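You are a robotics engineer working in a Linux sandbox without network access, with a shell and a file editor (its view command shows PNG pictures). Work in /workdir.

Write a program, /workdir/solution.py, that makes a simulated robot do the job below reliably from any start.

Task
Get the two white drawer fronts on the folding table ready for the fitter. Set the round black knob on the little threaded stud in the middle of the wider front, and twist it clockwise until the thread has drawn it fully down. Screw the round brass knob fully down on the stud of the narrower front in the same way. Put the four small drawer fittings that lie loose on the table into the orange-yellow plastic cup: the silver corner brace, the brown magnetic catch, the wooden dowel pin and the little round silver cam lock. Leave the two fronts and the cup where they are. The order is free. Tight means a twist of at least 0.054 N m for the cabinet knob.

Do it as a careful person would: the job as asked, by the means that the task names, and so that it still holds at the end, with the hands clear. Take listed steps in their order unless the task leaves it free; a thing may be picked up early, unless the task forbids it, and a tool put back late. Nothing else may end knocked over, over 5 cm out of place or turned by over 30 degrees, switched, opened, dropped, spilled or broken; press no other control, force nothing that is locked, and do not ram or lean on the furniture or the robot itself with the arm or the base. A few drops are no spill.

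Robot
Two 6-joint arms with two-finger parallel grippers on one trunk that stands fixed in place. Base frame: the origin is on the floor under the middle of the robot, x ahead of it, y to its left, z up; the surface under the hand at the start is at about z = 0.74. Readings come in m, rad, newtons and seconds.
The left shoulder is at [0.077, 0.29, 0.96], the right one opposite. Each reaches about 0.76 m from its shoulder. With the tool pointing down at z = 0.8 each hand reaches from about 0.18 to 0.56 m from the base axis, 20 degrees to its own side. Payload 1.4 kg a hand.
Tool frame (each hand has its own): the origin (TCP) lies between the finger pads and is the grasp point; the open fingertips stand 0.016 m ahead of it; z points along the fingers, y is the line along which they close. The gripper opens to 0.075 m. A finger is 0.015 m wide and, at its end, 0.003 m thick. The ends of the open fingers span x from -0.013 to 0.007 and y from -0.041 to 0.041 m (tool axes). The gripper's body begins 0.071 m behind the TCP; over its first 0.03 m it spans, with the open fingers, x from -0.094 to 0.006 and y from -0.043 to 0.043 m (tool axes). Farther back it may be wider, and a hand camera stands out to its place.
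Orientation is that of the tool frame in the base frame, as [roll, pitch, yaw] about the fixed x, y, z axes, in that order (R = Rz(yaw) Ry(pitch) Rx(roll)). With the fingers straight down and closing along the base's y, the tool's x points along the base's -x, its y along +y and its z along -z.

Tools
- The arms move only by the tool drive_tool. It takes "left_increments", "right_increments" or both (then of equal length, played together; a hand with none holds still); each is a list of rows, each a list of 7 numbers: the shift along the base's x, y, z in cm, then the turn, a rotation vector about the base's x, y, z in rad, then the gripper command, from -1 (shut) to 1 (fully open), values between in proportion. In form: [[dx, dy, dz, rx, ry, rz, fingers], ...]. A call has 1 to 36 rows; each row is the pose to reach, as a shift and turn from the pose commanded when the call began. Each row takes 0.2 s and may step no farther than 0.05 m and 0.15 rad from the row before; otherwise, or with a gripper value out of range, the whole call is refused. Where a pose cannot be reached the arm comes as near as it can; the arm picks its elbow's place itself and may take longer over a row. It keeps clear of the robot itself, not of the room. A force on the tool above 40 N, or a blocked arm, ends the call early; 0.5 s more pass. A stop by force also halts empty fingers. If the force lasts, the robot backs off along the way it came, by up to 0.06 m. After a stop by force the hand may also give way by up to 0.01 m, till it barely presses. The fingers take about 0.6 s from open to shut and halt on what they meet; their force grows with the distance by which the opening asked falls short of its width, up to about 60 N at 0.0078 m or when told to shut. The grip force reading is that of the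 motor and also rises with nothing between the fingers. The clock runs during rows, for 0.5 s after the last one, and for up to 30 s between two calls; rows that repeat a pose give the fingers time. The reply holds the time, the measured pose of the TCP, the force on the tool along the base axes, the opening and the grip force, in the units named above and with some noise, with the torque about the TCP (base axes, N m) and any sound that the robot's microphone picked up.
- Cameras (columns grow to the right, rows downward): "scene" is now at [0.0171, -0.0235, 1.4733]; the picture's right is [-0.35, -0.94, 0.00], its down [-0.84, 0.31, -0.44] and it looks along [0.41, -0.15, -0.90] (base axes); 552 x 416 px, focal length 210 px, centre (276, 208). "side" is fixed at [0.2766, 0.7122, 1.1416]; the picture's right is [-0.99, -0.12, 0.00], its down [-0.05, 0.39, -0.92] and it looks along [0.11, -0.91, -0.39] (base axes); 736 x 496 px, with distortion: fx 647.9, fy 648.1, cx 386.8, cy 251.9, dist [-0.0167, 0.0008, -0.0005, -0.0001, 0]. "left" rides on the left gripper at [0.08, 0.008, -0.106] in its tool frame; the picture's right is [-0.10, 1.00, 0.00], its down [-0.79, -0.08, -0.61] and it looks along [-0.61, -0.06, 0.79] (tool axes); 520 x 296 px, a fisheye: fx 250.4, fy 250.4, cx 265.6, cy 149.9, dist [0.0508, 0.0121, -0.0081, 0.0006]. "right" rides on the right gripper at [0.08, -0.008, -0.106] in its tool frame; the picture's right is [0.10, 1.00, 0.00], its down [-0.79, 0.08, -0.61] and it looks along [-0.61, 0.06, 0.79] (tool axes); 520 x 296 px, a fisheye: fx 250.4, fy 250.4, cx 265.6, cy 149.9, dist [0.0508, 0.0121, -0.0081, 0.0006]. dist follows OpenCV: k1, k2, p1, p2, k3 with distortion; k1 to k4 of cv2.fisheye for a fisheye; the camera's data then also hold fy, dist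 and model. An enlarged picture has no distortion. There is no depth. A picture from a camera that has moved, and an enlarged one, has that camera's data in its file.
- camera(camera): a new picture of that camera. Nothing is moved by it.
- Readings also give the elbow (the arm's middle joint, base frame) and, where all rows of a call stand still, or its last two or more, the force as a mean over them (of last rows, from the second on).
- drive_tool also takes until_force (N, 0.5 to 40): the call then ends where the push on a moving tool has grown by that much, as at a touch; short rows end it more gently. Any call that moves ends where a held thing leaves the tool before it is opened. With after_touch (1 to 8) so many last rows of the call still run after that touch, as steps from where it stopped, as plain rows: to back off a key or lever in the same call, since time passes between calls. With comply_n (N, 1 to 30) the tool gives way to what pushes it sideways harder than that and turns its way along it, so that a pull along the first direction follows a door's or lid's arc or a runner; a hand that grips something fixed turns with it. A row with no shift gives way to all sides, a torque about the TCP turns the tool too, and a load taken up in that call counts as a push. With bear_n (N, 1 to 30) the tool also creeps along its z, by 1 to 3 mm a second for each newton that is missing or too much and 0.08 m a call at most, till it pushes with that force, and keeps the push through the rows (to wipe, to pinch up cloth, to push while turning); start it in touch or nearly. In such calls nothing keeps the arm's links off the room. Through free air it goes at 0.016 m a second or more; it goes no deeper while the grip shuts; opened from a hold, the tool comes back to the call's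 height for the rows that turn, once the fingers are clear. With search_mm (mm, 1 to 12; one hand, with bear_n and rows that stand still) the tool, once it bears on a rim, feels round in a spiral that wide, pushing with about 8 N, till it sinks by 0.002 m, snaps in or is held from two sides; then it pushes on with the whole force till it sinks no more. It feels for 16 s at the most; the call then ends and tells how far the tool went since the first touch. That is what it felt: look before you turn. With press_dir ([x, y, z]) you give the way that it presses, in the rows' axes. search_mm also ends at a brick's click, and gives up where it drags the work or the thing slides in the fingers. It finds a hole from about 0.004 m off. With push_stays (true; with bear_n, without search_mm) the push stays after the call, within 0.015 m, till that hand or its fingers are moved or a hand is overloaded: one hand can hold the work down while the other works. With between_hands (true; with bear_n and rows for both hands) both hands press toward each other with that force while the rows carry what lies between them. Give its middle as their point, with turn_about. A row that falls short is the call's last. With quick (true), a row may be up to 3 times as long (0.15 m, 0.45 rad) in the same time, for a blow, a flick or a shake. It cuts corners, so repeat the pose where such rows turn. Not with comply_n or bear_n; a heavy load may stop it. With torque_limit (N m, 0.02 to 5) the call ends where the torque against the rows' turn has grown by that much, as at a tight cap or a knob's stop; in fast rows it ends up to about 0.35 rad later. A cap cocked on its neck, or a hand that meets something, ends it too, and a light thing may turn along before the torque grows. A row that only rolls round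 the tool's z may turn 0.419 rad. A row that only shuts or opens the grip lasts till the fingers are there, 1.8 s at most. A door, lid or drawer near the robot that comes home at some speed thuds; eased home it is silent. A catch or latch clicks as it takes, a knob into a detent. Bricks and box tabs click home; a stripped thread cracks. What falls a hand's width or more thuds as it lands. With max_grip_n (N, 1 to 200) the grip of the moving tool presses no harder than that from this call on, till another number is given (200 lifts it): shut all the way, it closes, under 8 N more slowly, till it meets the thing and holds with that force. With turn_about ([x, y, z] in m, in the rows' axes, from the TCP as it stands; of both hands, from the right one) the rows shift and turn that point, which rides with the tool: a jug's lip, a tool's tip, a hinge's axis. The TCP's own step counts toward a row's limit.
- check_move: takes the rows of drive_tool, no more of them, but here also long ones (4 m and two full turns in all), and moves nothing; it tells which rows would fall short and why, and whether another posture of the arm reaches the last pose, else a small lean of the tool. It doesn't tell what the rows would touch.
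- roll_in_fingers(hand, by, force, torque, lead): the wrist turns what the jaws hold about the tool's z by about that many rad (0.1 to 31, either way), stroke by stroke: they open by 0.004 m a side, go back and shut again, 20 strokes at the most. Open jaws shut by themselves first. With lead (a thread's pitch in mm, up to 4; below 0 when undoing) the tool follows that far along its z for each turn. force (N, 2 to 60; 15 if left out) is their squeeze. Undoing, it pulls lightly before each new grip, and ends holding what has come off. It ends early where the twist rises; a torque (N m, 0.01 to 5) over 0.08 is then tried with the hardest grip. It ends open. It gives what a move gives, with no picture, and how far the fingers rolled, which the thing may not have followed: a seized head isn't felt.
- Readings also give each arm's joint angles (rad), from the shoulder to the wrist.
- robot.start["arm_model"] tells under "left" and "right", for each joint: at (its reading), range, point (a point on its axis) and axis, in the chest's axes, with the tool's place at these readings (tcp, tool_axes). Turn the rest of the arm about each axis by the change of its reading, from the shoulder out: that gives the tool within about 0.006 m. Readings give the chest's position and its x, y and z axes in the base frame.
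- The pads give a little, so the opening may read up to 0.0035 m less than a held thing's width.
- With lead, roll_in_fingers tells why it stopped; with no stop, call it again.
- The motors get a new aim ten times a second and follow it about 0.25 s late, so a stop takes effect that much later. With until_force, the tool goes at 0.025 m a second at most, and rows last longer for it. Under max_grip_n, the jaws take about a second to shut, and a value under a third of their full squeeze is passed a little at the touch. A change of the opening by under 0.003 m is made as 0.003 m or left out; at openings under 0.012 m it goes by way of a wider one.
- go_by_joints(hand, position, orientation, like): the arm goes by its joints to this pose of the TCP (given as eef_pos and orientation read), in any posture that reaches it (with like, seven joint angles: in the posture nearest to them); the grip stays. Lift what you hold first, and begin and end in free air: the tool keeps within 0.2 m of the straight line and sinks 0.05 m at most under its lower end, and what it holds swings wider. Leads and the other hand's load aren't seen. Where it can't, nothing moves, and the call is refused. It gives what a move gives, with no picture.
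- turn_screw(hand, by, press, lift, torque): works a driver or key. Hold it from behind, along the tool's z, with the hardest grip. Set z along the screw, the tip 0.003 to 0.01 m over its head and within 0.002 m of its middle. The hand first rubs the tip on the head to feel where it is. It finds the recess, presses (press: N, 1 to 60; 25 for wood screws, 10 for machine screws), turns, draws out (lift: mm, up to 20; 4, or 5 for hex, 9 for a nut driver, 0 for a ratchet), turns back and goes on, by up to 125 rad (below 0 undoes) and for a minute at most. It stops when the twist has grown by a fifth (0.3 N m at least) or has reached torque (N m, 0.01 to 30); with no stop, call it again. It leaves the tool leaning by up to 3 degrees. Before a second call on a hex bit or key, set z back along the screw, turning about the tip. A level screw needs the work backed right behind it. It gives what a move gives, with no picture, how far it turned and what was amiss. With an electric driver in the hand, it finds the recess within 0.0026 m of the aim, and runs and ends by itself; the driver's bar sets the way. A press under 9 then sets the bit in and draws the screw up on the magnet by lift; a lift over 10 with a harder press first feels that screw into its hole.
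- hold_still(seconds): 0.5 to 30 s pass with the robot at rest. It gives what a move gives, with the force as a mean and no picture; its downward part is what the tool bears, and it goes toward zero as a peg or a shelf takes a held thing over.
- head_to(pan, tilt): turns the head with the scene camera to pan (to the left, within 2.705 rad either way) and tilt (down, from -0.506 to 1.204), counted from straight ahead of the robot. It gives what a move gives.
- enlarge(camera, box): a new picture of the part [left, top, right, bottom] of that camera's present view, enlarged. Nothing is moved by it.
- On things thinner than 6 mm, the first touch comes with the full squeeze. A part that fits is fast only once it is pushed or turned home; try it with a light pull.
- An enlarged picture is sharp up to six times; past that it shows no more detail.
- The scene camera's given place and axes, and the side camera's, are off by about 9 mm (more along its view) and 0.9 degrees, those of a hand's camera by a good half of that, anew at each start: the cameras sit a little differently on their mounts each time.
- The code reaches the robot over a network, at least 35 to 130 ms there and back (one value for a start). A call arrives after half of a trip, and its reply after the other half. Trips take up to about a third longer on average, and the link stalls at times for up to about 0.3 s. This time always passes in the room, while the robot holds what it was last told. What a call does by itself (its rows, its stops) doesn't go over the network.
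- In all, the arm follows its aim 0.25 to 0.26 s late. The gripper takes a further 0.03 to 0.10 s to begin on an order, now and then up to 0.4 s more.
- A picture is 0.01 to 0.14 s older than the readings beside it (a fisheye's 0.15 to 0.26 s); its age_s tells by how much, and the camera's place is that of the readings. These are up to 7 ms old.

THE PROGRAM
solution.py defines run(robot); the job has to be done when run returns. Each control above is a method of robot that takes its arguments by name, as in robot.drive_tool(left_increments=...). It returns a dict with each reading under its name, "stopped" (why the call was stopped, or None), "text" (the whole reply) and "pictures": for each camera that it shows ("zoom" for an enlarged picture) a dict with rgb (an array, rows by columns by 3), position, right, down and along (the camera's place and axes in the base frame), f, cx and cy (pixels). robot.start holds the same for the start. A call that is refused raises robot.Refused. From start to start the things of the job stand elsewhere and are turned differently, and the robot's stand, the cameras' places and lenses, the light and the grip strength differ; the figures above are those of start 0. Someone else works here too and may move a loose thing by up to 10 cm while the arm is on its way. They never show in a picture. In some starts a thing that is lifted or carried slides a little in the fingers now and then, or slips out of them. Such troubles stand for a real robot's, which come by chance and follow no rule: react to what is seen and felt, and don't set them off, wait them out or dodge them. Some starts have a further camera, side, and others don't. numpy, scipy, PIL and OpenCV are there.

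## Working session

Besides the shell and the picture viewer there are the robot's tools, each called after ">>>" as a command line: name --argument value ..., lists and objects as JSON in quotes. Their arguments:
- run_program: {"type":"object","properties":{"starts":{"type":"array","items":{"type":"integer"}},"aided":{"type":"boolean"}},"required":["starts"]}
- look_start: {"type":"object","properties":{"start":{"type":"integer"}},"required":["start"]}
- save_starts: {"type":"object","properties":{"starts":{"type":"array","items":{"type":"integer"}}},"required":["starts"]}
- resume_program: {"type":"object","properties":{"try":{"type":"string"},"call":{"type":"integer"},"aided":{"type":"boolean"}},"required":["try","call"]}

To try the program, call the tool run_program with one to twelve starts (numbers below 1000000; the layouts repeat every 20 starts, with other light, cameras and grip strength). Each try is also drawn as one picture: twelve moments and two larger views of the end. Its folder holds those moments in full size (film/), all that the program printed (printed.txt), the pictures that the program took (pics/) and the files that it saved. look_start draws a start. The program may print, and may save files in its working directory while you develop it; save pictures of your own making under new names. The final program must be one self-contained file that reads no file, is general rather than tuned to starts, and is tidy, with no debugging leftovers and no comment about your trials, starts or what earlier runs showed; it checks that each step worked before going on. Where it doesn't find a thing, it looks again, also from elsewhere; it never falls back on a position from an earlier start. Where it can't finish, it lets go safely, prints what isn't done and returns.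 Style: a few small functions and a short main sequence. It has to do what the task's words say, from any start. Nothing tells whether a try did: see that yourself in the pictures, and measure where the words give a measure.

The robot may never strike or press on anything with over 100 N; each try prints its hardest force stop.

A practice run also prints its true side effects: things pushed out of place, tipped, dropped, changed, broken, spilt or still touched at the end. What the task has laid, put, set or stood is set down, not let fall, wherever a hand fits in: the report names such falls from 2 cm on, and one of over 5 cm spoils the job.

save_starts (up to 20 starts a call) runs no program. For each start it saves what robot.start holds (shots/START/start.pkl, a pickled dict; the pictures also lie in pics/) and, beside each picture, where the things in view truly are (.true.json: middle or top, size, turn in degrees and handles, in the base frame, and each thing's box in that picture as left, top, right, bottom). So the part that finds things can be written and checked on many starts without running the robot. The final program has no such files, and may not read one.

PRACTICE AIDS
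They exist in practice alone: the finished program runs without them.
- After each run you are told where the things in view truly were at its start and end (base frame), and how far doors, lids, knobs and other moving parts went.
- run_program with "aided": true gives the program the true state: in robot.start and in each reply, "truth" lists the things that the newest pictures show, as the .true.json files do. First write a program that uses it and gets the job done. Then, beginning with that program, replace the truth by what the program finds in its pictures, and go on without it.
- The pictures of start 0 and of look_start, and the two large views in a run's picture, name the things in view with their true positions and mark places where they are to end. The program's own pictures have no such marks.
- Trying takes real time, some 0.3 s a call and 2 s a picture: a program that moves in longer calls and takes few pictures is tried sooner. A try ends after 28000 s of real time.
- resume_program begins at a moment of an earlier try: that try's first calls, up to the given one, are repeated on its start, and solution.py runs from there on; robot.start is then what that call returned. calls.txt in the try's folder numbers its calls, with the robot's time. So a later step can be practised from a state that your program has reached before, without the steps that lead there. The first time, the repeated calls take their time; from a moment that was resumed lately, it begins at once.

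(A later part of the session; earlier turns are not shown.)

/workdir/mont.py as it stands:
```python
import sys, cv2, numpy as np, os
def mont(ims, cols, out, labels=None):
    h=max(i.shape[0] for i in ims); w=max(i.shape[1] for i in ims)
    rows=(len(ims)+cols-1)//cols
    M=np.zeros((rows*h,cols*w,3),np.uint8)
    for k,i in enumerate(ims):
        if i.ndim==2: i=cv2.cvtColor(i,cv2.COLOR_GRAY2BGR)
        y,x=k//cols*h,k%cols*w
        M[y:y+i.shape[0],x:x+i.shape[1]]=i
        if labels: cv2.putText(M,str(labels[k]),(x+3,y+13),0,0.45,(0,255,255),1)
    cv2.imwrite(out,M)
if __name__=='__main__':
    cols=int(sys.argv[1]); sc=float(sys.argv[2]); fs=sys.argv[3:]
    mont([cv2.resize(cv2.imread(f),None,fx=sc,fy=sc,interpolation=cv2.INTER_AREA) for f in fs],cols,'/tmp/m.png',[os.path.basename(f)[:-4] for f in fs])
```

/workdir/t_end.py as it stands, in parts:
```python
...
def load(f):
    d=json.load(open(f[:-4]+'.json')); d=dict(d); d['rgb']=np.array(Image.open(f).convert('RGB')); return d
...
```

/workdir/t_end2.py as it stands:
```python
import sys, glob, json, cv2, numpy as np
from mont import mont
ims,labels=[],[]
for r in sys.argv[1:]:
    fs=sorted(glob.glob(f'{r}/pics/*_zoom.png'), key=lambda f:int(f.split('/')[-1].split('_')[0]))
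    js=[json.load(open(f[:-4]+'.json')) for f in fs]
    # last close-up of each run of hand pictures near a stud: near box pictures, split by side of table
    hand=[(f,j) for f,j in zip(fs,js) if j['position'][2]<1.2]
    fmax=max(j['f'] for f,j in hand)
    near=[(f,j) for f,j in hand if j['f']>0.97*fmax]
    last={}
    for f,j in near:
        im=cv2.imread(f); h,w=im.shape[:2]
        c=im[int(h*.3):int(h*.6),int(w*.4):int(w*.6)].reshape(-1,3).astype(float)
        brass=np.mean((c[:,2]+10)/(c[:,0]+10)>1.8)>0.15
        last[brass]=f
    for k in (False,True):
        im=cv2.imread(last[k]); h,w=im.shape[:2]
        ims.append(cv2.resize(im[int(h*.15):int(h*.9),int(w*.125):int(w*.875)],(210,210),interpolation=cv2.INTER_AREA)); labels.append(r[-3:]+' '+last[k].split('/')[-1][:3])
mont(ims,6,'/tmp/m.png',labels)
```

View /tmp/m.png

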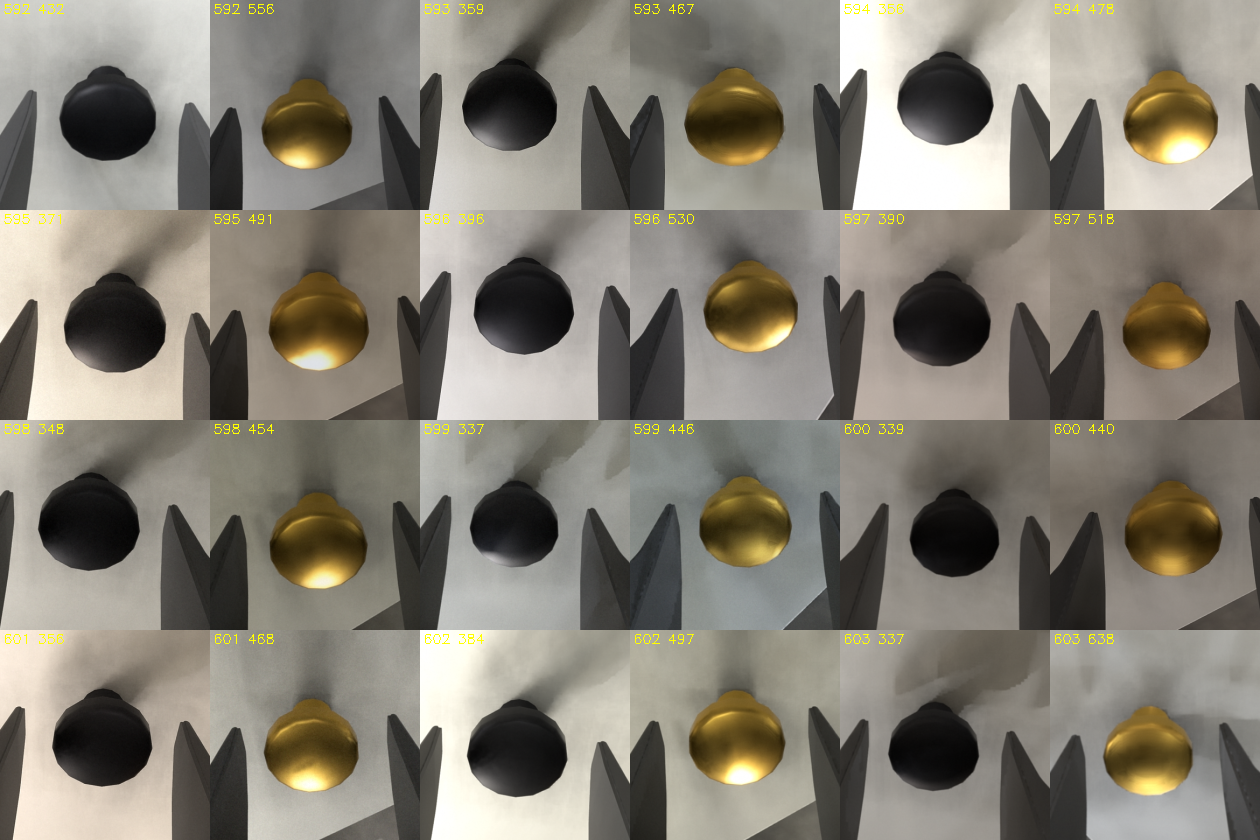

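```bash
cd /workdir && cmp solution.py /tmp/final_e.py
```

```text
(no output)
```

>>> run_program --starts '[604,605,606,607,608,609,610,611,612,613,614,615]'

```text
start 604: the program ran to its end; ended at 805 s after 423 calls; force stops 0; side effects: none; picture: runs/055_start604/film.png
truly, at the start (base frame, m): deep drawer front middle [0.46, -0.26, 0.749], turned 90.0 degrees; small drawer front middle [0.45, 0.04, 0.749], turned 90.0 degrees; corner brace middle [0.59, -0.3, 0.746], turned 0.0 degrees; parts cup middle [0.61, -0.11, 0.77], turned 0.0 degrees; magnetic catch middle [0.59, -0.23, 0.746], turned 0.0 degrees; dowel pin middle [0.58, 0.01, 0.745], turned 0.0 degrees; cam lock middle [0.58, 0.08, 0.746], turned 0.0 degrees; cabinet knob middle [0.32, -0.2, 0.754], turned 0.0 degrees; cabinet knob middle [0.32, -0.02, 0.754], turned 0.0 degrees
truly, at the end (base frame, m): deep drawer front middle [0.461, -0.257, 0.749], turned 86.0 degrees; small drawer front middle [0.456, 0.048, 0.749], turned 85.0 degrees; corner brace middle [0.617, -0.101, 0.763], turned 19.0 degrees; parts cup middle [0.611, -0.111, 0.77], turned 0.0 degrees; magnetic catch middle [0.619, -0.102, 0.75], turned 17.0 degrees; dowel pin middle [0.614, -0.122, 0.749], turned 4.0 degrees; cam lock middle [0.628, -0.135, 0.751], turned 96.0 degrees; cabinet knob middle [0.461, -0.257, 0.774], turned 84.0 degrees
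truly, parts that move: middle nail slides from 0 (shut) to 26 (open) mm: 0 at the start, 0 to 0 on the way, 0 at the end; heat pump remote power button slides from 0 (shut) to 3 (open) mm: -0 at the start, -0 to -0 on the way, -0 at the end; heat pump remote warmer button slides from 0 (shut) to 3 (open) mm: -0 at the start, -0 to -0 on the way, -0 at the end; heat pump remote cooler button slides from 0 (shut) to 3 (open) mm: -0 at the start, -0 to -0 on the way, -0 at the end
Done.

start 605: the program ran to its end; ended at 875 s after 447 calls; force stops 0; side effects: none; picture: runs/055_start605/film.png
truly, at the start (base frame, m): deep drawer front middle [0.41, -0.16, 0.749], turned 90.0 degrees; small drawer front middle [0.4, 0.14, 0.749], turned 90.0 degrees; corner brace middle [0.54, -0.2, 0.746], turned 0.0 degrees; parts cup middle [0.56, -0.01, 0.77], turned 0.0 degrees; magnetic catch middle [0.54, -0.13, 0.746], turned 0.0 degrees; dowel pin middle [0.53, 0.11, 0.745], turned 0.0 degrees; cam lock middle [0.53, 0.18, 0.746], turned 0.0 degrees; cabinet knob middle [0.27, -0.1, 0.754], turned 0.0 degrees; cabinet knob middle [0.27, 0.08, 0.754], turned 0.0 degrees
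truly, at the end (base frame, m): deep drawer front middle [0.409, -0.159, 0.749], turned 88.0 degrees; small drawer front middle [0.4, 0.139, 0.749], turned 84.0 degrees; corner brace middle [0.579, -0.008, 0.76], turned 20.0 degrees; parts cup middle [0.56, -0.01, 0.77], turned 0.0 degrees; magnetic catch middle [0.557, 0.005, 0.75], turned 7.0 degrees; dowel pin middle [0.562, -0.019, 0.749], turned -11.0 degrees; cam lock middle [0.573, -0.035, 0.751], turned -42.0 degrees; cabinet knob middle [0.4, 0.139, 0.774], turned 119.0 degrees; cabinet knob middle [0.409, -0.159, 0.774], turned 79.0 degrees; sash brush middle [0.491, -0.7, 0.748], turned 0.0 degrees; claw hammer middle [0.62, -0.416, 0.754], turned 12.0 degrees
truly, parts that move: heat pump remote power button slides from 0 (shut) to 3 (open) mm: -0 at the start, -0 to -0 on the way, -0 at the end; left nail slides from 0 (shut) to 26 (open) mm: 0 at the start, 0 to 0 on the way, 0 at the end; heat pump remote warmer button slides from 0 (shut) to 3 (open) mm: -0 at the start, -0 to -0 on the way, -0 at the end; heat pump remote cooler button slides from 0 (shut) to 3 (open) mm: -0 at the start, -0 to -0 on the way, -0 at the end
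dowel: the dowel is not where it was
Done.

start 606: the program ran to its end; ended at 789 s after 410 calls; force stops 0; side effects: none; picture: runs/055_start606/film.png
truly, at the start (base frame, m): deep drawer front middle [0.41, -0.16, 0.749], turned 90.0 degrees; small drawer front middle [0.4, 0.14, 0.749], turned 90.0 degrees; corner brace middle [0.54, -0.2, 0.746], turned 0.0 degrees; parts cup middle [0.56, -0.01, 0.77], turned 0.0 degrees; magnetic catch middle [0.54, -0.13, 0.746], turned 0.0 degrees; dowel pin middle [0.53, 0.11, 0.745], turned 0.0 degrees; cam lock middle [0.53, 0.18, 0.746], turned 0.0 degrees; cabinet knob middle [0.27, 0.08, 0.754], turned 0.0 degrees; cabinet knob middle [0.27, -0.1, 0.754], turned 0.0 degrees
truly, at the end (base frame, m): deep drawer front middle [0.41, -0.159, 0.749], turned 88.0 degrees; small drawer front middle [0.398, 0.143, 0.749], turned 88.0 degrees; corner brace middle [0.572, 0.004, 0.762], turned 32.0 degrees; parts cup middle [0.56, -0.01, 0.77], turned 0.0 degrees; magnetic catch middle [0.546, -0.018, 0.756], turned 35.0 degrees; dowel pin middle [0.548, 0.002, 0.749], turned -23.0 degrees; cam lock middle [0.572, -0.018, 0.75], turned 11.0 degrees; cabinet knob middle [0.41, -0.159, 0.774], turned 79.0 degrees; cabinet knob middle [0.398, 0.143, 0.774], turned 123.0 degrees; sash brush middle [0.491, -0.7, 0.748], turned 0.0 degrees; claw hammer middle [0.62, -0.416, 0.754], turned 12.0 degrees
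truly, parts that move: heat pump remote power button slides from 0 (shut) to 3 (open) mm: -0 at the start, -0 to -0 on the way, -0 at the end; heat pump remote cooler button slides from 0 (shut) to 3 (open) mm: -0 at the start, -0 to -0 on the way, -0 at the end; left nail slides from 0 (shut) to 26 (open) mm: 0 at the start, 0 to 0 on the way, 0 at the end
Done.

start 607: the program ran to its end; ended at 802 s after 415 calls; force stops 0; side effects: none; picture: runs/055_start607/film.png
truly, at the start (base frame, m): deep drawer front middle [0.41, -0.26, 0.749], turned 90.0 degrees; small drawer front middle [0.4, 0.04, 0.749], turned 90.0 degrees; corner brace middle [0.54, -0.3, 0.746], turned 0.0 degrees; parts cup middle [0.56, -0.11, 0.77], turned 0.0 degrees; magnetic catch middle [0.54, -0.23, 0.746], turned 0.0 degrees; dowel pin middle [0.53, 0.01, 0.745], turned 0.0 degrees; cam lock middle [0.53, 0.08, 0.746], turned 0.0 degrees; cabinet knob middle [0.27, -0.02, 0.754], turned 0.0 degrees; cabinet knob middle [0.27, -0.2, 0.754], turned 0.0 degrees
truly, at the end (base frame, m): deep drawer front middle [0.413, -0.254, 0.749], turned 87.0 degrees; small drawer front middle [0.406, 0.042, 0.749], turned 85.0 degrees; corner brace middle [0.566, -0.094, 0.752], turned 22.0 degrees; parts cup middle [0.561, -0.11, 0.77], turned 0.0 degrees; magnetic catch middle [0.562, -0.117, 0.76], turned 18.0 degrees; dowel pin middle [0.568, -0.111, 0.749], turned 20.0 degrees; cam lock middle [0.583, -0.126, 0.75], turned -15.0 degrees; cabinet knob middle [0.413, -0.254, 0.774], turned 63.0 degrees; claw hammer middle [0.62, -0.516, 0.754], turned 12.0 degrees
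truly, parts that move: heat pump remote power button slides from 0 (shut) to 3 (open) mm: -0 at the start, -0 to -0 on the way, -0 at the end; heat pump remote warmer button slides from 0 (shut) to 3 (open) mm: -0 at the start, -0 to -0 on the way, -0 at the end; heat pump remote cooler button slides from 0 (shut) to 3 (open) mm: -0 at the start, -0 to -0 on the way, -0 at the end
Done.

start 608: the program ran to its end; ended at 886 s after 450 calls; force stops 0; side effects: none; picture: runs/055_start608/film.png
truly, at the start (base frame, m): deep drawer front middle [0.41, -0.16, 0.749], turned 90.0 degrees; small drawer front middle [0.4, 0.14, 0.749], turned 90.0 degrees; corner brace middle [0.54, -0.2, 0.746], turned 0.0 degrees; parts cup middle [0.56, -0.01, 0.77], turned 0.0 degrees; magnetic catch middle [0.54, -0.13, 0.746], turned 0.0 degrees; dowel pin middle [0.53, 0.11, 0.745], turned 0.0 degrees; cam lock middle [0.53, 0.18, 0.746], turned 0.0 degrees; cabinet knob middle [0.27, 0.08, 0.754], turned 0.0 degrees; cabinet knob middle [0.27, -0.1, 0.754], turned 0.0 degrees
truly, at the end (base frame, m): deep drawer front middle [0.41, -0.16, 0.749], turned 87.0 degrees; small drawer front middle [0.398, 0.142, 0.749], turned 89.0 degrees; corner brace middle [0.609, -0.002, 0.766], turned 32.0 degrees; parts cup middle [0.595, -0.014, 0.77], turned -4.0 degrees; magnetic catch middle [0.595, -0.004, 0.752], turned 21.0 degrees; dowel pin middle [0.585, -0.03, 0.749], turned -169.0 degrees; cam lock middle [0.612, -0.025, 0.75], turned -1.0 degrees; cabinet knob middle [0.41, -0.16, 0.774], turned 78.0 degrees; sash brush middle [0.491, -0.7, 0.748], turned 0.0 degrees; cabinet knob middle [0.398, 0.142, 0.774], turned 121.0 degrees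; claw hammer middle [0.62, -0.416, 0.754], turned 12.0 degrees
truly, parts that move: heat pump remote power button slides from 0 (shut) to 3 (open) mm: -0 at the start, -0 to -0 on the way, -0 at the end; heat pump remote warmer button slides from 0 (shut) to 3 (open) mm: -0 at the start, -0 to -0 on the way, -0 at the end; heat pump remote cooler button slides from 0 (shut) to 3 (open) mm: -0 at the start, -0 to -0 on the way, -0 at the end; left nail slides from 0 (shut) to 26 (open) mm: 0 at the start, 0 to 0 on the way, 0 at the end
dowel: the dowel is not where it was
Done.

start 609: the program ran to its end; ended at 888 s after 452 calls; force stops 0; side effects: none; picture: runs/055_start609/film.png
truly, at the start (base frame, m): deep drawer front middle [0.41, -0.16, 0.749], turned 90.0 degrees; small drawer front middle [0.4, 0.14, 0.749], turned 90.0 degrees; corner brace middle [0.54, -0.2, 0.746], turned 0.0 degrees; parts cup middle [0.56, -0.01, 0.77], turned 0.0 degrees; magnetic catch middle [0.54, -0.13, 0.746], turned 0.0 degrees; dowel pin middle [0.53, 0.11, 0.745], turned 0.0 degrees; cam lock middle [0.53, 0.18, 0.746], turned 0.0 degrees; cabinet knob middle [0.27, -0.1, 0.754], turned 0.0 degrees; cabinet knob middle [0.27, 0.08, 0.754], turned 0.0 degrees
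truly, at the end (base frame, m): deep drawer front middle [0.41, -0.159, 0.749], turned 89.0 degrees; small drawer front middle [0.405, 0.141, 0.749], turned 87.0 degrees; corner brace middle [0.574, -0.007, 0.759], turned -8.0 degrees; parts cup middle [0.562, -0.011, 0.77], turned 0.0 degrees; magnetic catch middle [0.554, 0.006, 0.752], turned 25.0 degrees; dowel pin middle [0.573, -0.023, 0.749], turned -31.0 degrees; cam lock middle [0.578, -0.03, 0.76], turned -6.0 degrees; cabinet knob middle [0.41, -0.159, 0.774], turned 81.0 degrees; cabinet knob middle [0.405, 0.141, 0.774], turned 120.0 degrees; sash brush middle [0.491, -0.7, 0.748], turned 0.0 degrees; claw hammer middle [0.62, -0.416, 0.754], turned 12.0 degrees
truly, parts that move: heat pump remote power button slides from 0 (shut) to 3 (open) mm: -0 at the start, -0 to -0 on the way, -0 at the end; left nail slides from 0 (shut) to 26 (open) mm: 0 at the start, 0 to 0 on the way, 0 at the end
cam lock: the cam lock is not where it was
Done.

start 610: the program ran to its end; ended at 1542 s after 801 calls; force stops 0; side effects: none; picture: runs/055_start610/film.png
truly, at the start (base frame, m): deep drawer front middle [0.41, -0.21, 0.749], turned 90.0 degrees; small drawer front middle [0.4, 0.09, 0.749], turned 90.0 degrees; corner brace middle [0.54, -0.25, 0.746], turned 0.0 degrees; parts cup middle [0.56, -0.06, 0.77], turned 0.0 degrees; magnetic catch middle [0.54, -0.18, 0.746], turned 0.0 degrees; dowel pin middle [0.53, 0.06, 0.745], turned 0.0 degrees; cam lock middle [0.53, 0.13, 0.746], turned 0.0 degrees; cabinet knob middle [0.27, -0.15, 0.754], turned 0.0 degrees; cabinet knob middle [0.27, 0.03, 0.754], turned 0.0 degrees
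truly, at the end (base frame, m): deep drawer front middle [0.41, -0.208, 0.749], turned 87.0 degrees; small drawer front middle [0.404, 0.099, 0.749], turned 87.0 degrees; corner brace middle [0.577, -0.047, 0.765], turned 37.0 degrees; parts cup middle [0.56, -0.06, 0.77], turned 0.0 degrees; magnetic catch middle [0.565, -0.05, 0.755], turned 26.0 degrees; dowel pin middle [0.566, -0.077, 0.749], turned -28.0 degrees; cam lock middle [0.579, -0.065, 0.752], turned -36.0 degrees; cabinet knob middle [0.41, -0.208, 0.774], turned -81.0 degrees; claw hammer middle [0.62, -0.466, 0.754], turned 12.0 degrees; sash brush middle [0.491, -0.75, 0.748], turned 0.0 degrees; cabinet knob middle [0.404, 0.099, 0.774], turned 122.0 degrees
truly, parts that move: heat pump remote power button slides from 0 (shut) to 3 (open) mm: -0 at the start, -0 to -0 on the way, -0 at the end; heat pump remote warmer button slides from 0 (shut) to 3 (open) mm: -0 at the start, -0 to -0 on the way, -0 at the end; heat pump remote cooler button slides from 0 (shut) to 3 (open) mm: -0 at the start, -0 to -0 on the way, -0 at the end
catch: the catch is not where it was
black knob: stopped in row 7 (right hand): the held thing left the tool; the commanded pose is now the measured one
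black knob: the hand does not get to its place
black knob: the hand does not get to its place
black knob: the hand does not get to its place
Done.

start 611: the program ran to its end; ended at 1225 s after 739 calls; force stops 0; side effects: none; picture: runs/055_start611/film.png
truly, at the start (base frame, m): deep drawer front middle [0.51, -0.11, 0.749], turned 90.0 degrees; small drawer front middle [0.5, 0.19, 0.749], turned 90.0 degrees; corner brace middle [0.64, -0.15, 0.746], turned 0.0 degrees; parts cup middle [0.66, 0.04, 0.77], turned 0.0 degrees; magnetic catch middle [0.64, -0.08, 0.746], turned 0.0 degrees; dowel pin middle [0.63, 0.16, 0.745], turned 0.0 degrees; cam lock middle [0.63, 0.23, 0.746], turned 0.0 degrees; cabinet knob middle [0.37, 0.13, 0.754], turned 0.0 degrees; cabinet knob middle [0.37, -0.05, 0.754], turned 0.0 degrees
truly, at the end (base frame, m): deep drawer front middle [0.505, -0.112, 0.749], turned 88.0 degrees; small drawer front middle [0.496, 0.192, 0.749], turned 87.0 degrees; corner brace middle [0.656, 0.06, 0.754], turned 34.0 degrees; parts cup middle [0.661, 0.041, 0.77], turned 0.0 degrees; magnetic catch middle [0.669, 0.045, 0.75], turned 31.0 degrees; dowel pin middle [0.666, 0.019, 0.749], turned -8.0 degrees; cam lock middle [0.69, 0.036, 0.751], turned -31.0 degrees; cabinet knob middle [0.496, 0.192, 0.774], turned -87.0 degrees
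truly, parts that move: left nail slides from 0 (shut) to 26 (open) mm: 0 at the start, 0 to 0 on the way, 0 at the end; heat pump remote power button slides from 0 (shut) to 3 (open) mm: -0 at the start, -0 to -0 on the way, -0 at the end; heat pump remote warmer button slides from 0 (shut) to 3 (open) mm: -0 at the start, -0 to -0 on the way, -0 at the end; heat pump remote cooler button slides from 0 (shut) to 3 (open) mm: -0 at the start, -0 to -0 on the way, -0 at the end
catch: it is not in the fingers
Done.

start 612: the program ran to its end; ended at 781 s after 418 calls; force stops 0; side effects: magnetic catch was let fall 2 cm into its place; picture: runs/055_start612/film.png
truly, at the start (base frame, m): deep drawer front middle [0.51, -0.11, 0.749], turned 90.0 degrees; small drawer front middle [0.5, 0.19, 0.749], turned 90.0 degrees; corner brace middle [0.64, -0.15, 0.746], turned 0.0 degrees; parts cup middle [0.66, 0.04, 0.77], turned 0.0 degrees; magnetic catch middle [0.64, -0.08, 0.746], turned 0.0 degrees; dowel pin middle [0.63, 0.16, 0.745], turned 0.0 degrees; cam lock middle [0.63, 0.23, 0.746], turned 0.0 degrees; cabinet knob middle [0.37, 0.13, 0.754], turned 0.0 degrees; cabinet knob middle [0.37, -0.05, 0.754], turned 0.0 degrees
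truly, at the end (base frame, m): deep drawer front middle [0.504, -0.11, 0.749], turned 89.0 degrees; small drawer front middle [0.5, 0.195, 0.749], turned 87.0 degrees; corner brace middle [0.675, 0.051, 0.763], turned 26.0 degrees; parts cup middle [0.66, 0.04, 0.77], turned 0.0 degrees; magnetic catch middle [0.661, 0.049, 0.75], turned 7.0 degrees; dowel pin middle [0.668, 0.021, 0.749], turned -4.0 degrees; cam lock middle [0.688, 0.035, 0.752], turned -1.0 degrees; cabinet knob middle [0.5, 0.195, 0.774], turned 115.0 degrees
truly, parts that move: middle nail slides from 0 (shut) to 26 (open) mm: 0 at the start, 0 to 0 on the way, 0 at the end; heat pump remote power button slides from 0 (shut) to 3 (open) mm: -0 at the start, -0 to -0 on the way, -0 at the end; heat pump remote warmer button slides from 0 (shut) to 3 (open) mm: -0 at the start, -0 to -0 on the way, -0 at the end; heat pump remote cooler button slides from 0 (shut) to 3 (open) mm: -0 at the start, -0 to -0 on the way, -0 at the end
Done.

start 613: the program ran to its end; ended at 793 s after 457 calls; force stops 0; side effects: none; picture: runs/055_start613/film.png
truly, at the start (base frame, m): deep drawer front middle [0.46, -0.21, 0.749], turned 90.0 degrees; small drawer front middle [0.45, 0.09, 0.749], turned 90.0 degrees; corner brace middle [0.59, -0.25, 0.746], turned 0.0 degrees; parts cup middle [0.61, -0.06, 0.77], turned 0.0 degrees; magnetic catch middle [0.59, -0.18, 0.746], turned 0.0 degrees; dowel pin middle [0.58, 0.06, 0.745], turned 0.0 degrees; cam lock middle [0.58, 0.13, 0.746], turned 0.0 degrees; cabinet knob middle [0.32, 0.03, 0.754], turned 0.0 degrees; cabinet knob middle [0.32, -0.15, 0.754], turned 0.0 degrees
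truly, at the end (base frame, m): deep drawer front middle [0.459, -0.212, 0.749], turned 89.0 degrees; small drawer front middle [0.448, 0.09, 0.749], turned 87.0 degrees; corner brace middle [0.628, -0.061, 0.757], turned 25.0 degrees; parts cup middle [0.61, -0.06, 0.77], turned 0.0 degrees; magnetic catch middle [0.612, -0.042, 0.75], turned 12.0 degrees; dowel pin middle [0.621, -0.073, 0.749], turned -28.0 degrees; cam lock middle [0.635, -0.08, 0.76], turned -9.0 degrees; cabinet knob middle [0.459, -0.212, 0.774], turned 86.0 degrees
truly, parts that move: heat pump remote power button slides from 0 (shut) to 3 (open) mm: -0 at the start, -0 to -0 on the way, -0 at the end; heat pump remote warmer button slides from 0 (shut) to 3 (open) mm: -0 at the start, -0 to -0 on the way, -0 at the end; heat pump remote cooler button slides from 0 (shut) to 3 (open) mm: -0 at the start, -0 to -0 on the way, -0 at the end; left nail slides from 0 (shut) to 26 (open) mm: 0 at the start, 0 to 0 on the way, 0 at the end
Done.

start 614: the program ran to its end; ended at 822 s after 430 calls; force stops 0; side effects: cam lock was let fall 3 cm into its place; picture: runs/055_start614/film.png
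truly, at the start (base frame, m): deep drawer front middle [0.46, -0.26, 0.749], turned 90.0 degrees; small drawer front middle [0.45, 0.04, 0.749], turned 90.0 degrees; corner brace middle [0.59, -0.3, 0.746], turned 0.0 degrees; parts cup middle [0.61, -0.11, 0.77], turned 0.0 degrees; magnetic catch middle [0.59, -0.23, 0.746], turned 0.0 degrees; dowel pin middle [0.58, 0.01, 0.745], turned 0.0 degrees; cam lock middle [0.58, 0.08, 0.746], turned 0.0 degrees; cabinet knob middle [0.32, -0.2, 0.754], turned 0.0 degrees; cabinet knob middle [0.32, -0.02, 0.754], turned 0.0 degrees
truly, at the end (base frame, m): deep drawer front middle [0.458, -0.26, 0.749], turned 87.0 degrees; small drawer front middle [0.452, 0.046, 0.749], turned 85.0 degrees; corner brace middle [0.624, -0.101, 0.762], turned 13.0 degrees; parts cup middle [0.61, -0.11, 0.77], turned 0.0 degrees; magnetic catch middle [0.612, -0.092, 0.75], turned 8.0 degrees; dowel pin middle [0.614, -0.108, 0.749], turned 11.0 degrees; cam lock middle [0.62, -0.119, 0.75], turned -38.0 degrees; cabinet knob middle [0.458, -0.26, 0.774], turned 85.0 degrees
truly, parts that move: middle nail slides from 0 (shut) to 26 (open) mm: 0 at the start, 0 to 0 on the way, 0 at the end; heat pump remote power button slides from 0 (shut) to 3 (open) mm: -0 at the start, -0 to -0 on the way, -0 at the end; heat pump remote warmer button slides from 0 (shut) to 3 (open) mm: -0 at the start, -0 to -0 on the way, -0 at the end; heat pump remote cooler button slides from 0 (shut) to 3 (open) mm: -0 at the start, -0 to -0 on the way, -0 at the end; left nail slides from 0 (shut) to 26 (open) mm: 0 at the start, 0 to 0 on the way, 0 at the end
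Done.

start 615: the program ran to its end; ended at 1055 s after 553 calls; force stops 0; side effects: none; picture: runs/055_start615/film.png
truly, at the start (base frame, m): deep drawer front middle [0.46, -0.16, 0.749], turned 90.0 degrees; small drawer front middle [0.45, 0.14, 0.749], turned 90.0 degrees; corner brace middle [0.59, -0.2, 0.746], turned 0.0 degrees; parts cup middle [0.61, -0.01, 0.77], turned 0.0 degrees; magnetic catch middle [0.59, -0.13, 0.746], turned 0.0 degrees; dowel pin middle [0.58, 0.11, 0.745], turned 0.0 degrees; cam lock middle [0.58, 0.18, 0.746], turned 0.0 degrees; cabinet knob middle [0.32, 0.08, 0.754], turned 0.0 degrees; cabinet knob middle [0.32, -0.1, 0.754], turned 0.0 degrees
truly, at the end (base frame, m): deep drawer front middle [0.458, -0.158, 0.749], turned 88.0 degrees; small drawer front middle [0.45, 0.148, 0.749], turned 88.0 degrees; corner brace middle [0.623, -0.004, 0.756], turned 1.0 degrees; parts cup middle [0.61, -0.01, 0.77], turned 0.0 degrees; magnetic catch middle [0.607, 0.011, 0.752], turned 10.0 degrees; dowel pin middle [0.621, -0.023, 0.749], turned -18.0 degrees; cam lock middle [0.629, -0.028, 0.76], turned -9.0 degrees; cabinet knob middle [0.458, -0.158, 0.774], turned 84.0 degrees; cabinet knob middle [0.45, 0.148, 0.774], turned -2.0 degrees
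truly, parts that move: left nail slides from 0 (shut) to 26 (open) mm: 0 at the start, 0 to 0 on the way, 0 at the end; heat pump remote power button slides from 0 (shut) to 3 (open) mm: -0 at the start, -0 to -0 on the way, -0 at the end; heat pump remote warmer button slides from 0 (shut) to 3 (open) mm: -0 at the start, -0 to -0 on the way, -0 at the end; heat pump remote cooler button slides from 0 (shut) to 3 (open) mm: -0 at the start, -0 to -0 on the way, -0 at the end
brass knob: stopped in row 7 (left hand): the held thing left the tool; the commanded pose is now the measured one
Done.
```

```bash
cd /workdir && cmp solution.py /tmp/final_e.py && echo same && python3 t_end2.py runs/055_start*; cp /tmp/m.png /tmp/ends055.png; ls runs/055_start608/pics | grep png | tr '\n' ' '; echo; sed -n 1,140p runs/055_start608/calls.txt | awk '{printf "%s:%s:%s ", $1,$2,substr($4,1,1)}'
```

```text
same
000_left.png 000_right.png 000_scene.png 000_side.png 005_zoom.png 006_zoom.png 008_zoom.png 009_zoom.png 010_zoom.png 016_zoom.png 019_zoom.png 023_zoom.png 027_zoom.png 031_zoom.png 034_zoom.png 038_zoom.png 043_zoom.png 046_zoom.png 054_zoom.png 055_zoom.png 057_zoom.png 058_zoom.png 059_zoom.png 064_zoom.png 068_zoom.png 072_zoom.png 075_zoom.png 079_zoom.png 082_zoom.png 086_zoom.png 091_zoom.png 094_zoom.png 113_zoom.png 139_zoom.png 142_zoom.png 153_zoom.png 180_zoom.png 183_zoom.png 186_zoom.png 190_zoom.png 193_zoom.png 196_zoom.png 199_zoom.png 204_zoom.png 207_zoom.png 219_zoom.png 243_zoom.png 246_zoom.png 257_zoom.png 280_zoom.png 283_zoom.png 289_zoom.png 297_zoom.png 301_zoom.png 308_zoom.png 319_zoom.png 321_zoom.png 334_zoom.png 336_zoom.png 349_zoom.png 351_zoom.png 361_zoom.png 364_zoom.png 367_zoom.png 370_zoom.png 373_zoom.png 376_zoom.png 379_zoom.png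 383_zoom.png 385_zoom.png 392_zoom.png 395_zoom.png 399_zoom.png 404_zoom.png 409_zoom.png 416_zoom.png 428_zoom.png 430_zoom.png 441_zoom.png 443_zoom.png 457_zoom.png 459_zoom.png 468_zoom.png 471_zoom.png 474_zoom.png 477_zoom.png 480_zoom.png 484_zoom.png 486_zoom.png 490_zoom.png 491_zoom.png 493_zoom.png 494_zoom.png 495_zoom.png 
1:4.0:d 2:7.6:d 3:8.8:h 4:9.0:e 5:13.2:e 6:13.3:e 7:13.5:e 8:13.6:e 9:35.7:d 10:40.0:d 11:41.1:h 12:41.2:e 13:43.8:d 14:45.0:h 15:45.1:e 16:47.1:d 17:48.3:h 18:48.4:e 19:52.8:d 20:53.9:h 21:54.0:e 22:57.0:d 23:58.2:h 24:58.3:e 25:60.7:d 26:61.8:h 27:61.9:e 28:65.2:d 29:66.3:h 30:66.5:e 31:68.5:d 32:72.0:d 33:73.1:h 34:73.2:e 35:75.1:d 36:76.2:h 37:76.3:e 38:77.8:d 39:79.8:d 40:85.6:d 41:86.8:d 42:87.9:h 43:88.0:e 44:93.3:e 45:93.5:e 46:93.6:e 47:93.7:e 48:121.2:d 49:125.2:d 50:126.3:h 51:126.4:e 52:128.9:d 53:130.0:h 54:130.1:e 55:134.6:d 56:135.7:h 57:135.8:e 58:138.9:d 59:140.0:h 60:140.1:e 61:142.6:d 62:143.8:h 63:143.9:e 64:147.2:d 65:148.3:h 66:148.4:e 67:151.7:d 68:152.8:h 69:152.9:e 70:159.3:d 71:163.3:d 72:164.4:h 73:164.6:e 74:166.7:d 75:167.8:h 76:167.9:e 77:169.4:d 78:171.6:d 79:173.9:d 80:176.3:d 81:177.5:d 82:179.0:d 83:180.4:d 84:181.6:d 85:182.8:d 86:185.4:d 87:186.9:d 88:189.1:d 89:190.8:d 90:197.8:d 91:198.9:h 92:199.0:e 93:204.3:d 94:205.9:d 95:208.2:d 96:210.4:d 97:212.6:d 98:214.8:d 99:216.1:d 100:217.2:d 101:218.5:d 102:219.7:d 103:220.9:d 104:222.1:d 105:223.4:d 106:224.6:d 107:225.8:d 108:227.4:d 109:228.6:d 110:230.2:d 111:231.9:d 112:233.5:d 113:236.3:d 114:237.4:h 115:237.5:e 116:239.5:d 117:240.6:h 118:240.7:e 119:242.2:d 120:244.5:d 121:246.9:d 122:248.1:d 123:249.3:d 124:251.9:d 125:254.2:d 126:260.6:d 127:261.7:h 128:261.8:e 129:267.3:d 130:269.0:d 131:271.2:d 132:272.5:d 133:273.7:d 134:274.9:d 135:276.1:d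 136:277.3:d 137:278.5:d 138:279.8:d 139:281.0:d 140:282.2:d 
```

View /tmp/ends055.png

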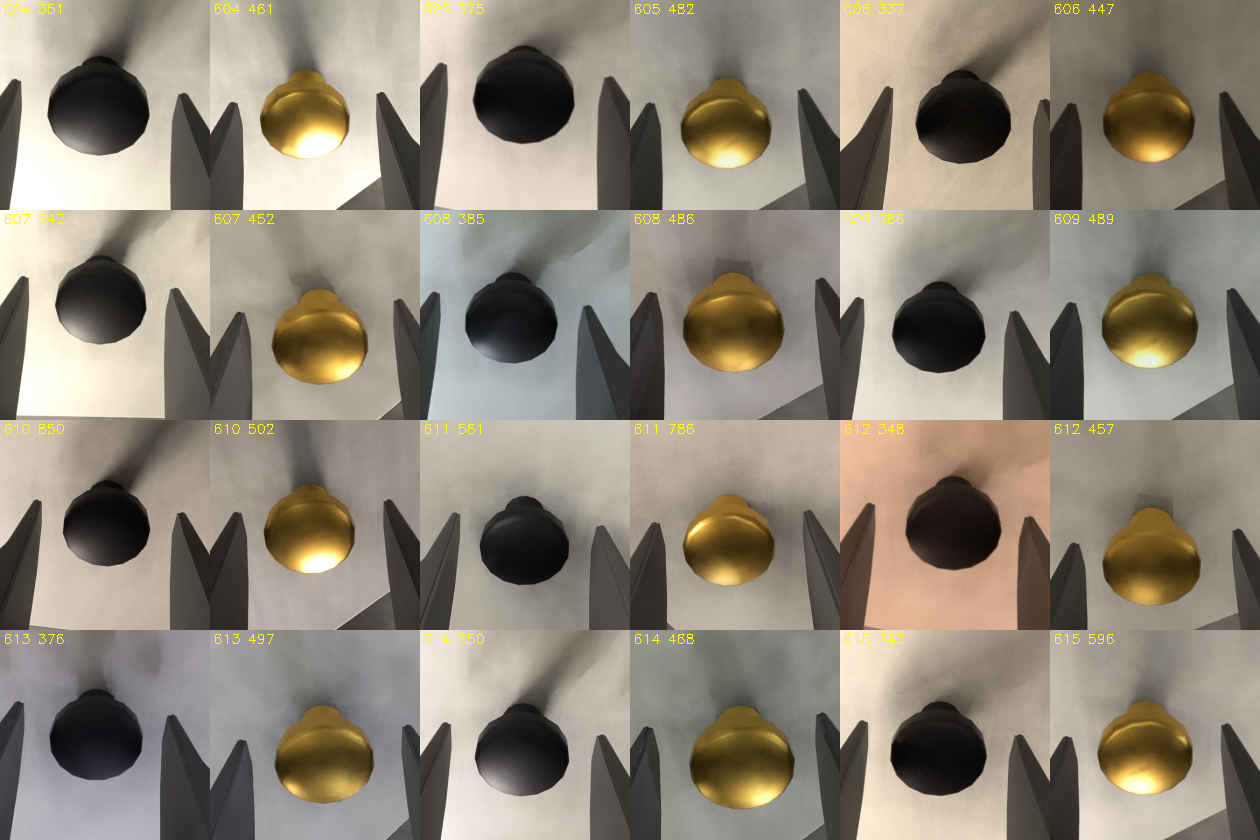

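View /workdir/runs/055_start608/film.png

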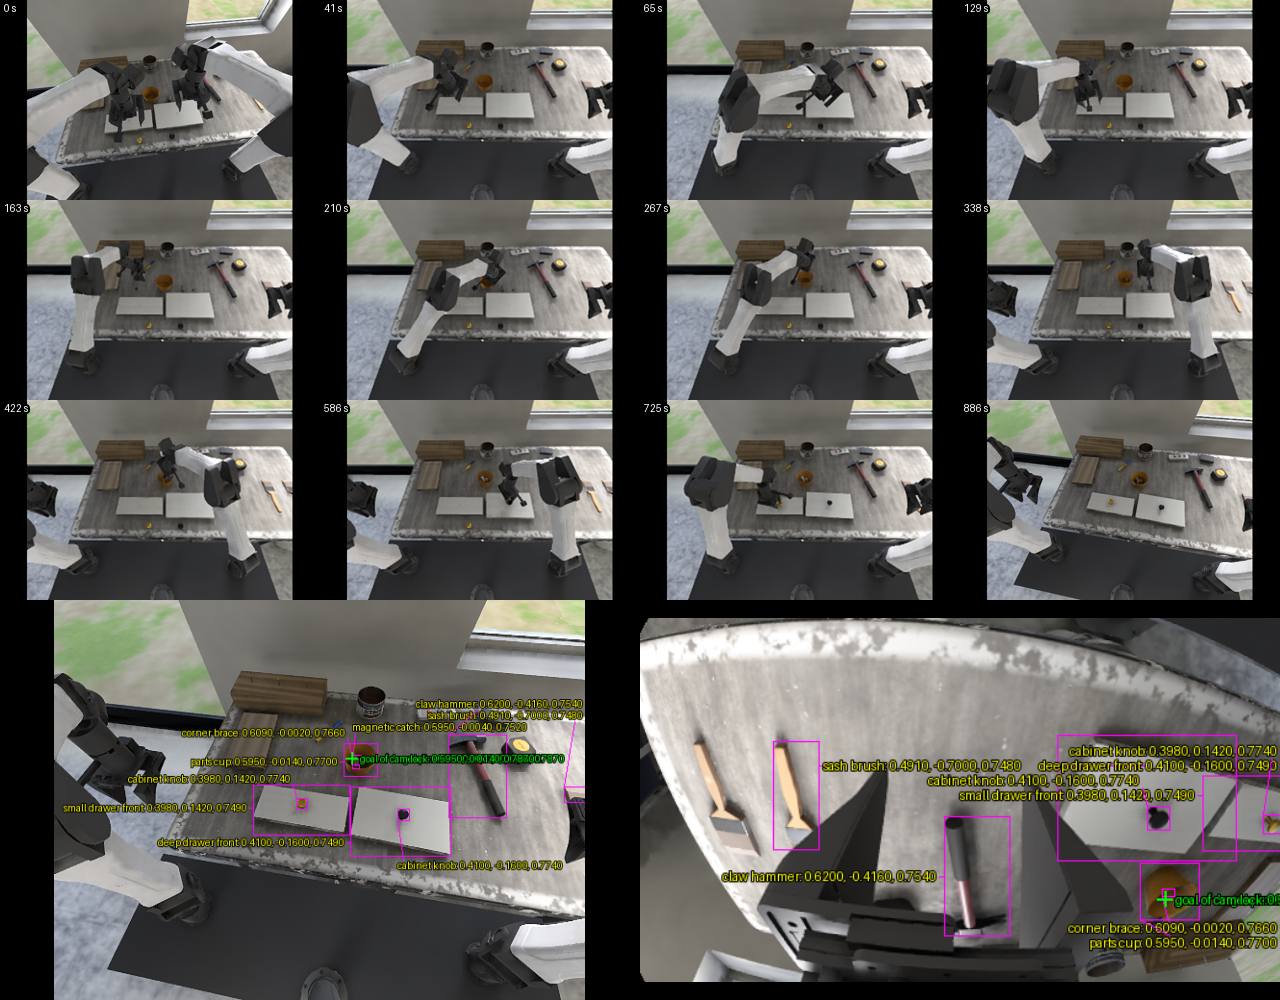

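```bash
cd /workdir && P=runs/055_start608/pics; python3 mont.py 4 0.6 $P/043_zoom.png $P/046_zoom.png $P/091_zoom.png $P/094_zoom.png $P/113_zoom.png $P/139_zoom.png $P/142_zoom.png $P/153_zoom.png $P/180_zoom.png $P/219_zoom.png $P/257_zoom.png $P/055_zoom.png; ls runs/055_start608/film; for n in 113 153 219; do python3 -c "
import json;d=json.load(open('$P/${n}_zoom.json'));print({k:v for k,v in d.items() if k in('position','along','age_s')})"; done
```

```text
00_0s.png
01_41s.png
02_65s.png
03_129s.png
04_163s.png
05_210s.png
06_267s.png
07_338s.png
08_422s.png
09_586s.png
10_725s.png
11_886s.png
{'position': [0.4293, 0.0737, 0.9165], 'along': [0.6395, -0.657, -0.3992], 'age_s': 0.175}
{'position': [0.439, 0.0705, 0.9116], 'along': [0.7698, -0.52, -0.37], 'age_s': 0.202}
{'position': [0.4467, -0.0941, 0.9254], 'along': [0.7275, 0.5161, -0.4521], 'age_s': 0.237}
```

View /tmp/m.png

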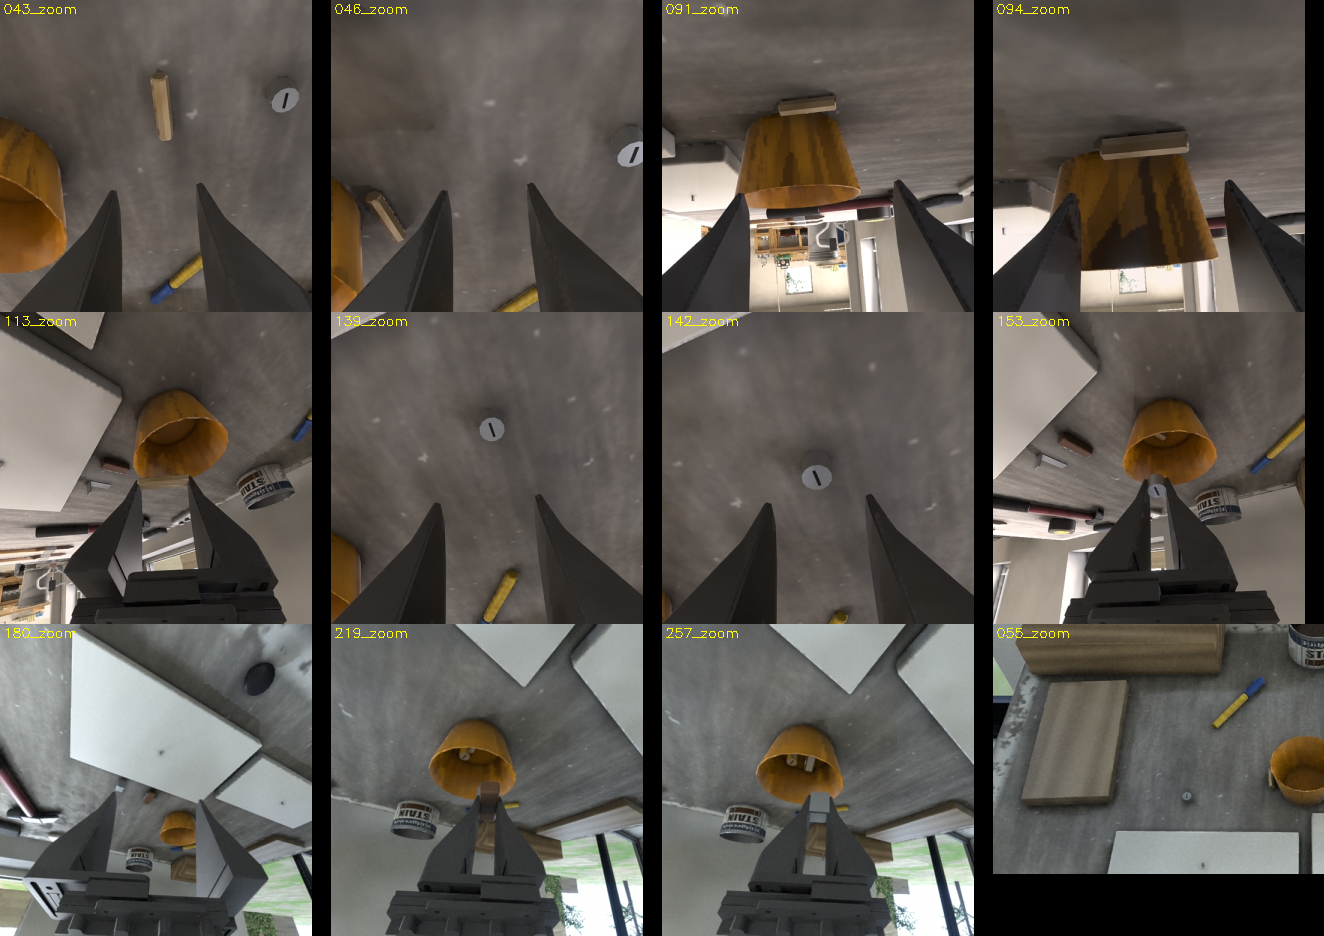

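```bash
cd /workdir && cat > solution.py <<'EOF'
def run(robot):
    s = robot.start
    print(s["time"], *[s["left_" + k] for k in ("eef_pos", "orientation", "joint angles", "force", "width")])
    robot.enlarge(camera="scene", box=[216, 120, 336, 210])
    robot.camera(camera="left")
    robot.camera(camera="side")
EOF
```

```text
(no output)
```

>>> resume_program --try "055_start608" --call 86

```text
start 608: the program ran to its end; ended at 186 s after 3 calls; force stops 0; side effects: dowel is still touched; picture: runs/056_start608/film.png
truly, at the start (base frame, m): deep drawer front middle [0.41, -0.16, 0.749], turned 90.0 degrees; small drawer front middle [0.4, 0.14, 0.749], turned 90.0 degrees; corner brace middle [0.54, -0.2, 0.746], turned 0.0 degrees; parts cup middle [0.56, -0.01, 0.77], turned 0.0 degrees; magnetic catch middle [0.54, -0.13, 0.746], turned 0.0 degrees; dowel pin middle [0.53, 0.11, 0.745], turned 0.0 degrees; cam lock middle [0.53, 0.18, 0.746], turned 0.0 degrees; cabinet knob middle [0.27, 0.08, 0.754], turned 0.0 degrees; cabinet knob middle [0.27, -0.1, 0.754], turned 0.0 degrees
truly, at the end (base frame, m): deep drawer front middle [0.41, -0.16, 0.749], turned 90.0 degrees; small drawer front middle [0.4, 0.14, 0.749], turned 90.0 degrees; corner brace middle [0.54, -0.2, 0.746], turned 0.0 degrees; parts cup middle [0.566, -0.025, 0.77], turned 3.0 degrees; magnetic catch middle [0.54, -0.13, 0.746], turned 0.0 degrees; dowel pin middle [0.57, 0.047, 0.745], turned 4.0 degrees; cam lock middle [0.53, 0.18, 0.746], turned 0.0 degrees; marker middle [0.741, 0.111, 0.746], turned -35.0 degrees; cabinet knob middle [0.27, 0.08, 0.754], turned 0.0 degrees; open stain tin middle [0.88, -0.03, 0.777], turned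 -70.0 degrees; cabinet knob middle [0.27, -0.1, 0.754], turned 0.0 degrees; oak tread sample middle [0.65, 0.38, 0.75], turned 3.0 degrees; sash brush middle [0.491, -0.7, 0.748], turned 0.0 degrees; nailing block middle [0.885, 0.33, 0.778], turned 90.0 degrees; heat pump remote power button middle [0.884, -0.258, 0.765], slid to -0.0 (shut 0.0, open 0.003)
truly, parts that move: heat pump remote power button slides from 0 (shut) to 3 (open) mm: -0 at the start, -0 to -0 on the way, -0 at the end
185.4 [0.5723, 0.054, 0.7557] [-3.113, 0.843, 1.637] [0.288, 1.23, 0.0, 0.901, 0.675, 0.782, -1.089] [-3.1, 0.8, -0.7] 0.039
```

>>> resume_program --try "055_start608" --call 92

```text
start 608: the program ran to its end; ended at 199 s after 3 calls; force stops 0; side effects: dowel is still touched; picture: runs/057_start608/film.png
truly, at the start (base frame, m): deep drawer front middle [0.41, -0.16, 0.749], turned 90.0 degrees; small drawer front middle [0.4, 0.14, 0.749], turned 90.0 degrees; corner brace middle [0.54, -0.2, 0.746], turned 0.0 degrees; parts cup middle [0.56, -0.01, 0.77], turned 0.0 degrees; magnetic catch middle [0.54, -0.13, 0.746], turned 0.0 degrees; dowel pin middle [0.53, 0.11, 0.745], turned 0.0 degrees; cam lock middle [0.53, 0.18, 0.746], turned 0.0 degrees; cabinet knob middle [0.27, 0.08, 0.754], turned 0.0 degrees; cabinet knob middle [0.27, -0.1, 0.754], turned 0.0 degrees
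truly, at the end (base frame, m): deep drawer front middle [0.41, -0.16, 0.749], turned 90.0 degrees; small drawer front middle [0.4, 0.14, 0.749], turned 90.0 degrees; corner brace middle [0.54, -0.2, 0.746], turned 0.0 degrees; parts cup middle [0.566, -0.025, 0.77], turned 3.0 degrees; magnetic catch middle [0.54, -0.13, 0.746], turned 0.0 degrees; dowel pin middle [0.516, -0.014, 0.85], turned 46.0 degrees; cam lock middle [0.53, 0.18, 0.746], turned 0.0 degrees; cabinet knob middle [0.27, -0.1, 0.754], turned 0.0 degrees; cabinet knob middle [0.27, 0.08, 0.754], turned 0.0 degrees; marker middle [0.741, 0.111, 0.746], turned -35.0 degrees; open stain tin middle [0.88, -0.03, 0.777], turned -70.0 degrees; sash brush middle [0.491, -0.7, 0.748], turned 0.0 degrees; oak tread sample middle [0.65, 0.38, 0.75], turned 3.0 degrees; claw hammer middle [0.62, -0.416, 0.754], turned 12.0 degrees; left nail middle [0.885, 0.22, 0.832], slid to 0.0 (shut 0.0, open 0.026)
truly, parts that move: heat pump remote power button slides from 0 (shut) to 3 (open) mm: -0 at the start, -0 to -0 on the way, -0 at the end; left nail slides from 0 (shut) to 26 (open) mm: 0 at the start, 0 to 0 on the way, 0 at the end
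199.0 [0.5153, -0.0129, 0.8612] [2.957, 0.499, 2.248] [0.637, 0.86, 0.0, 1.121, 0.634, 1.628, -0.225] [3.1, -1.8, -0.7] 0.039
```

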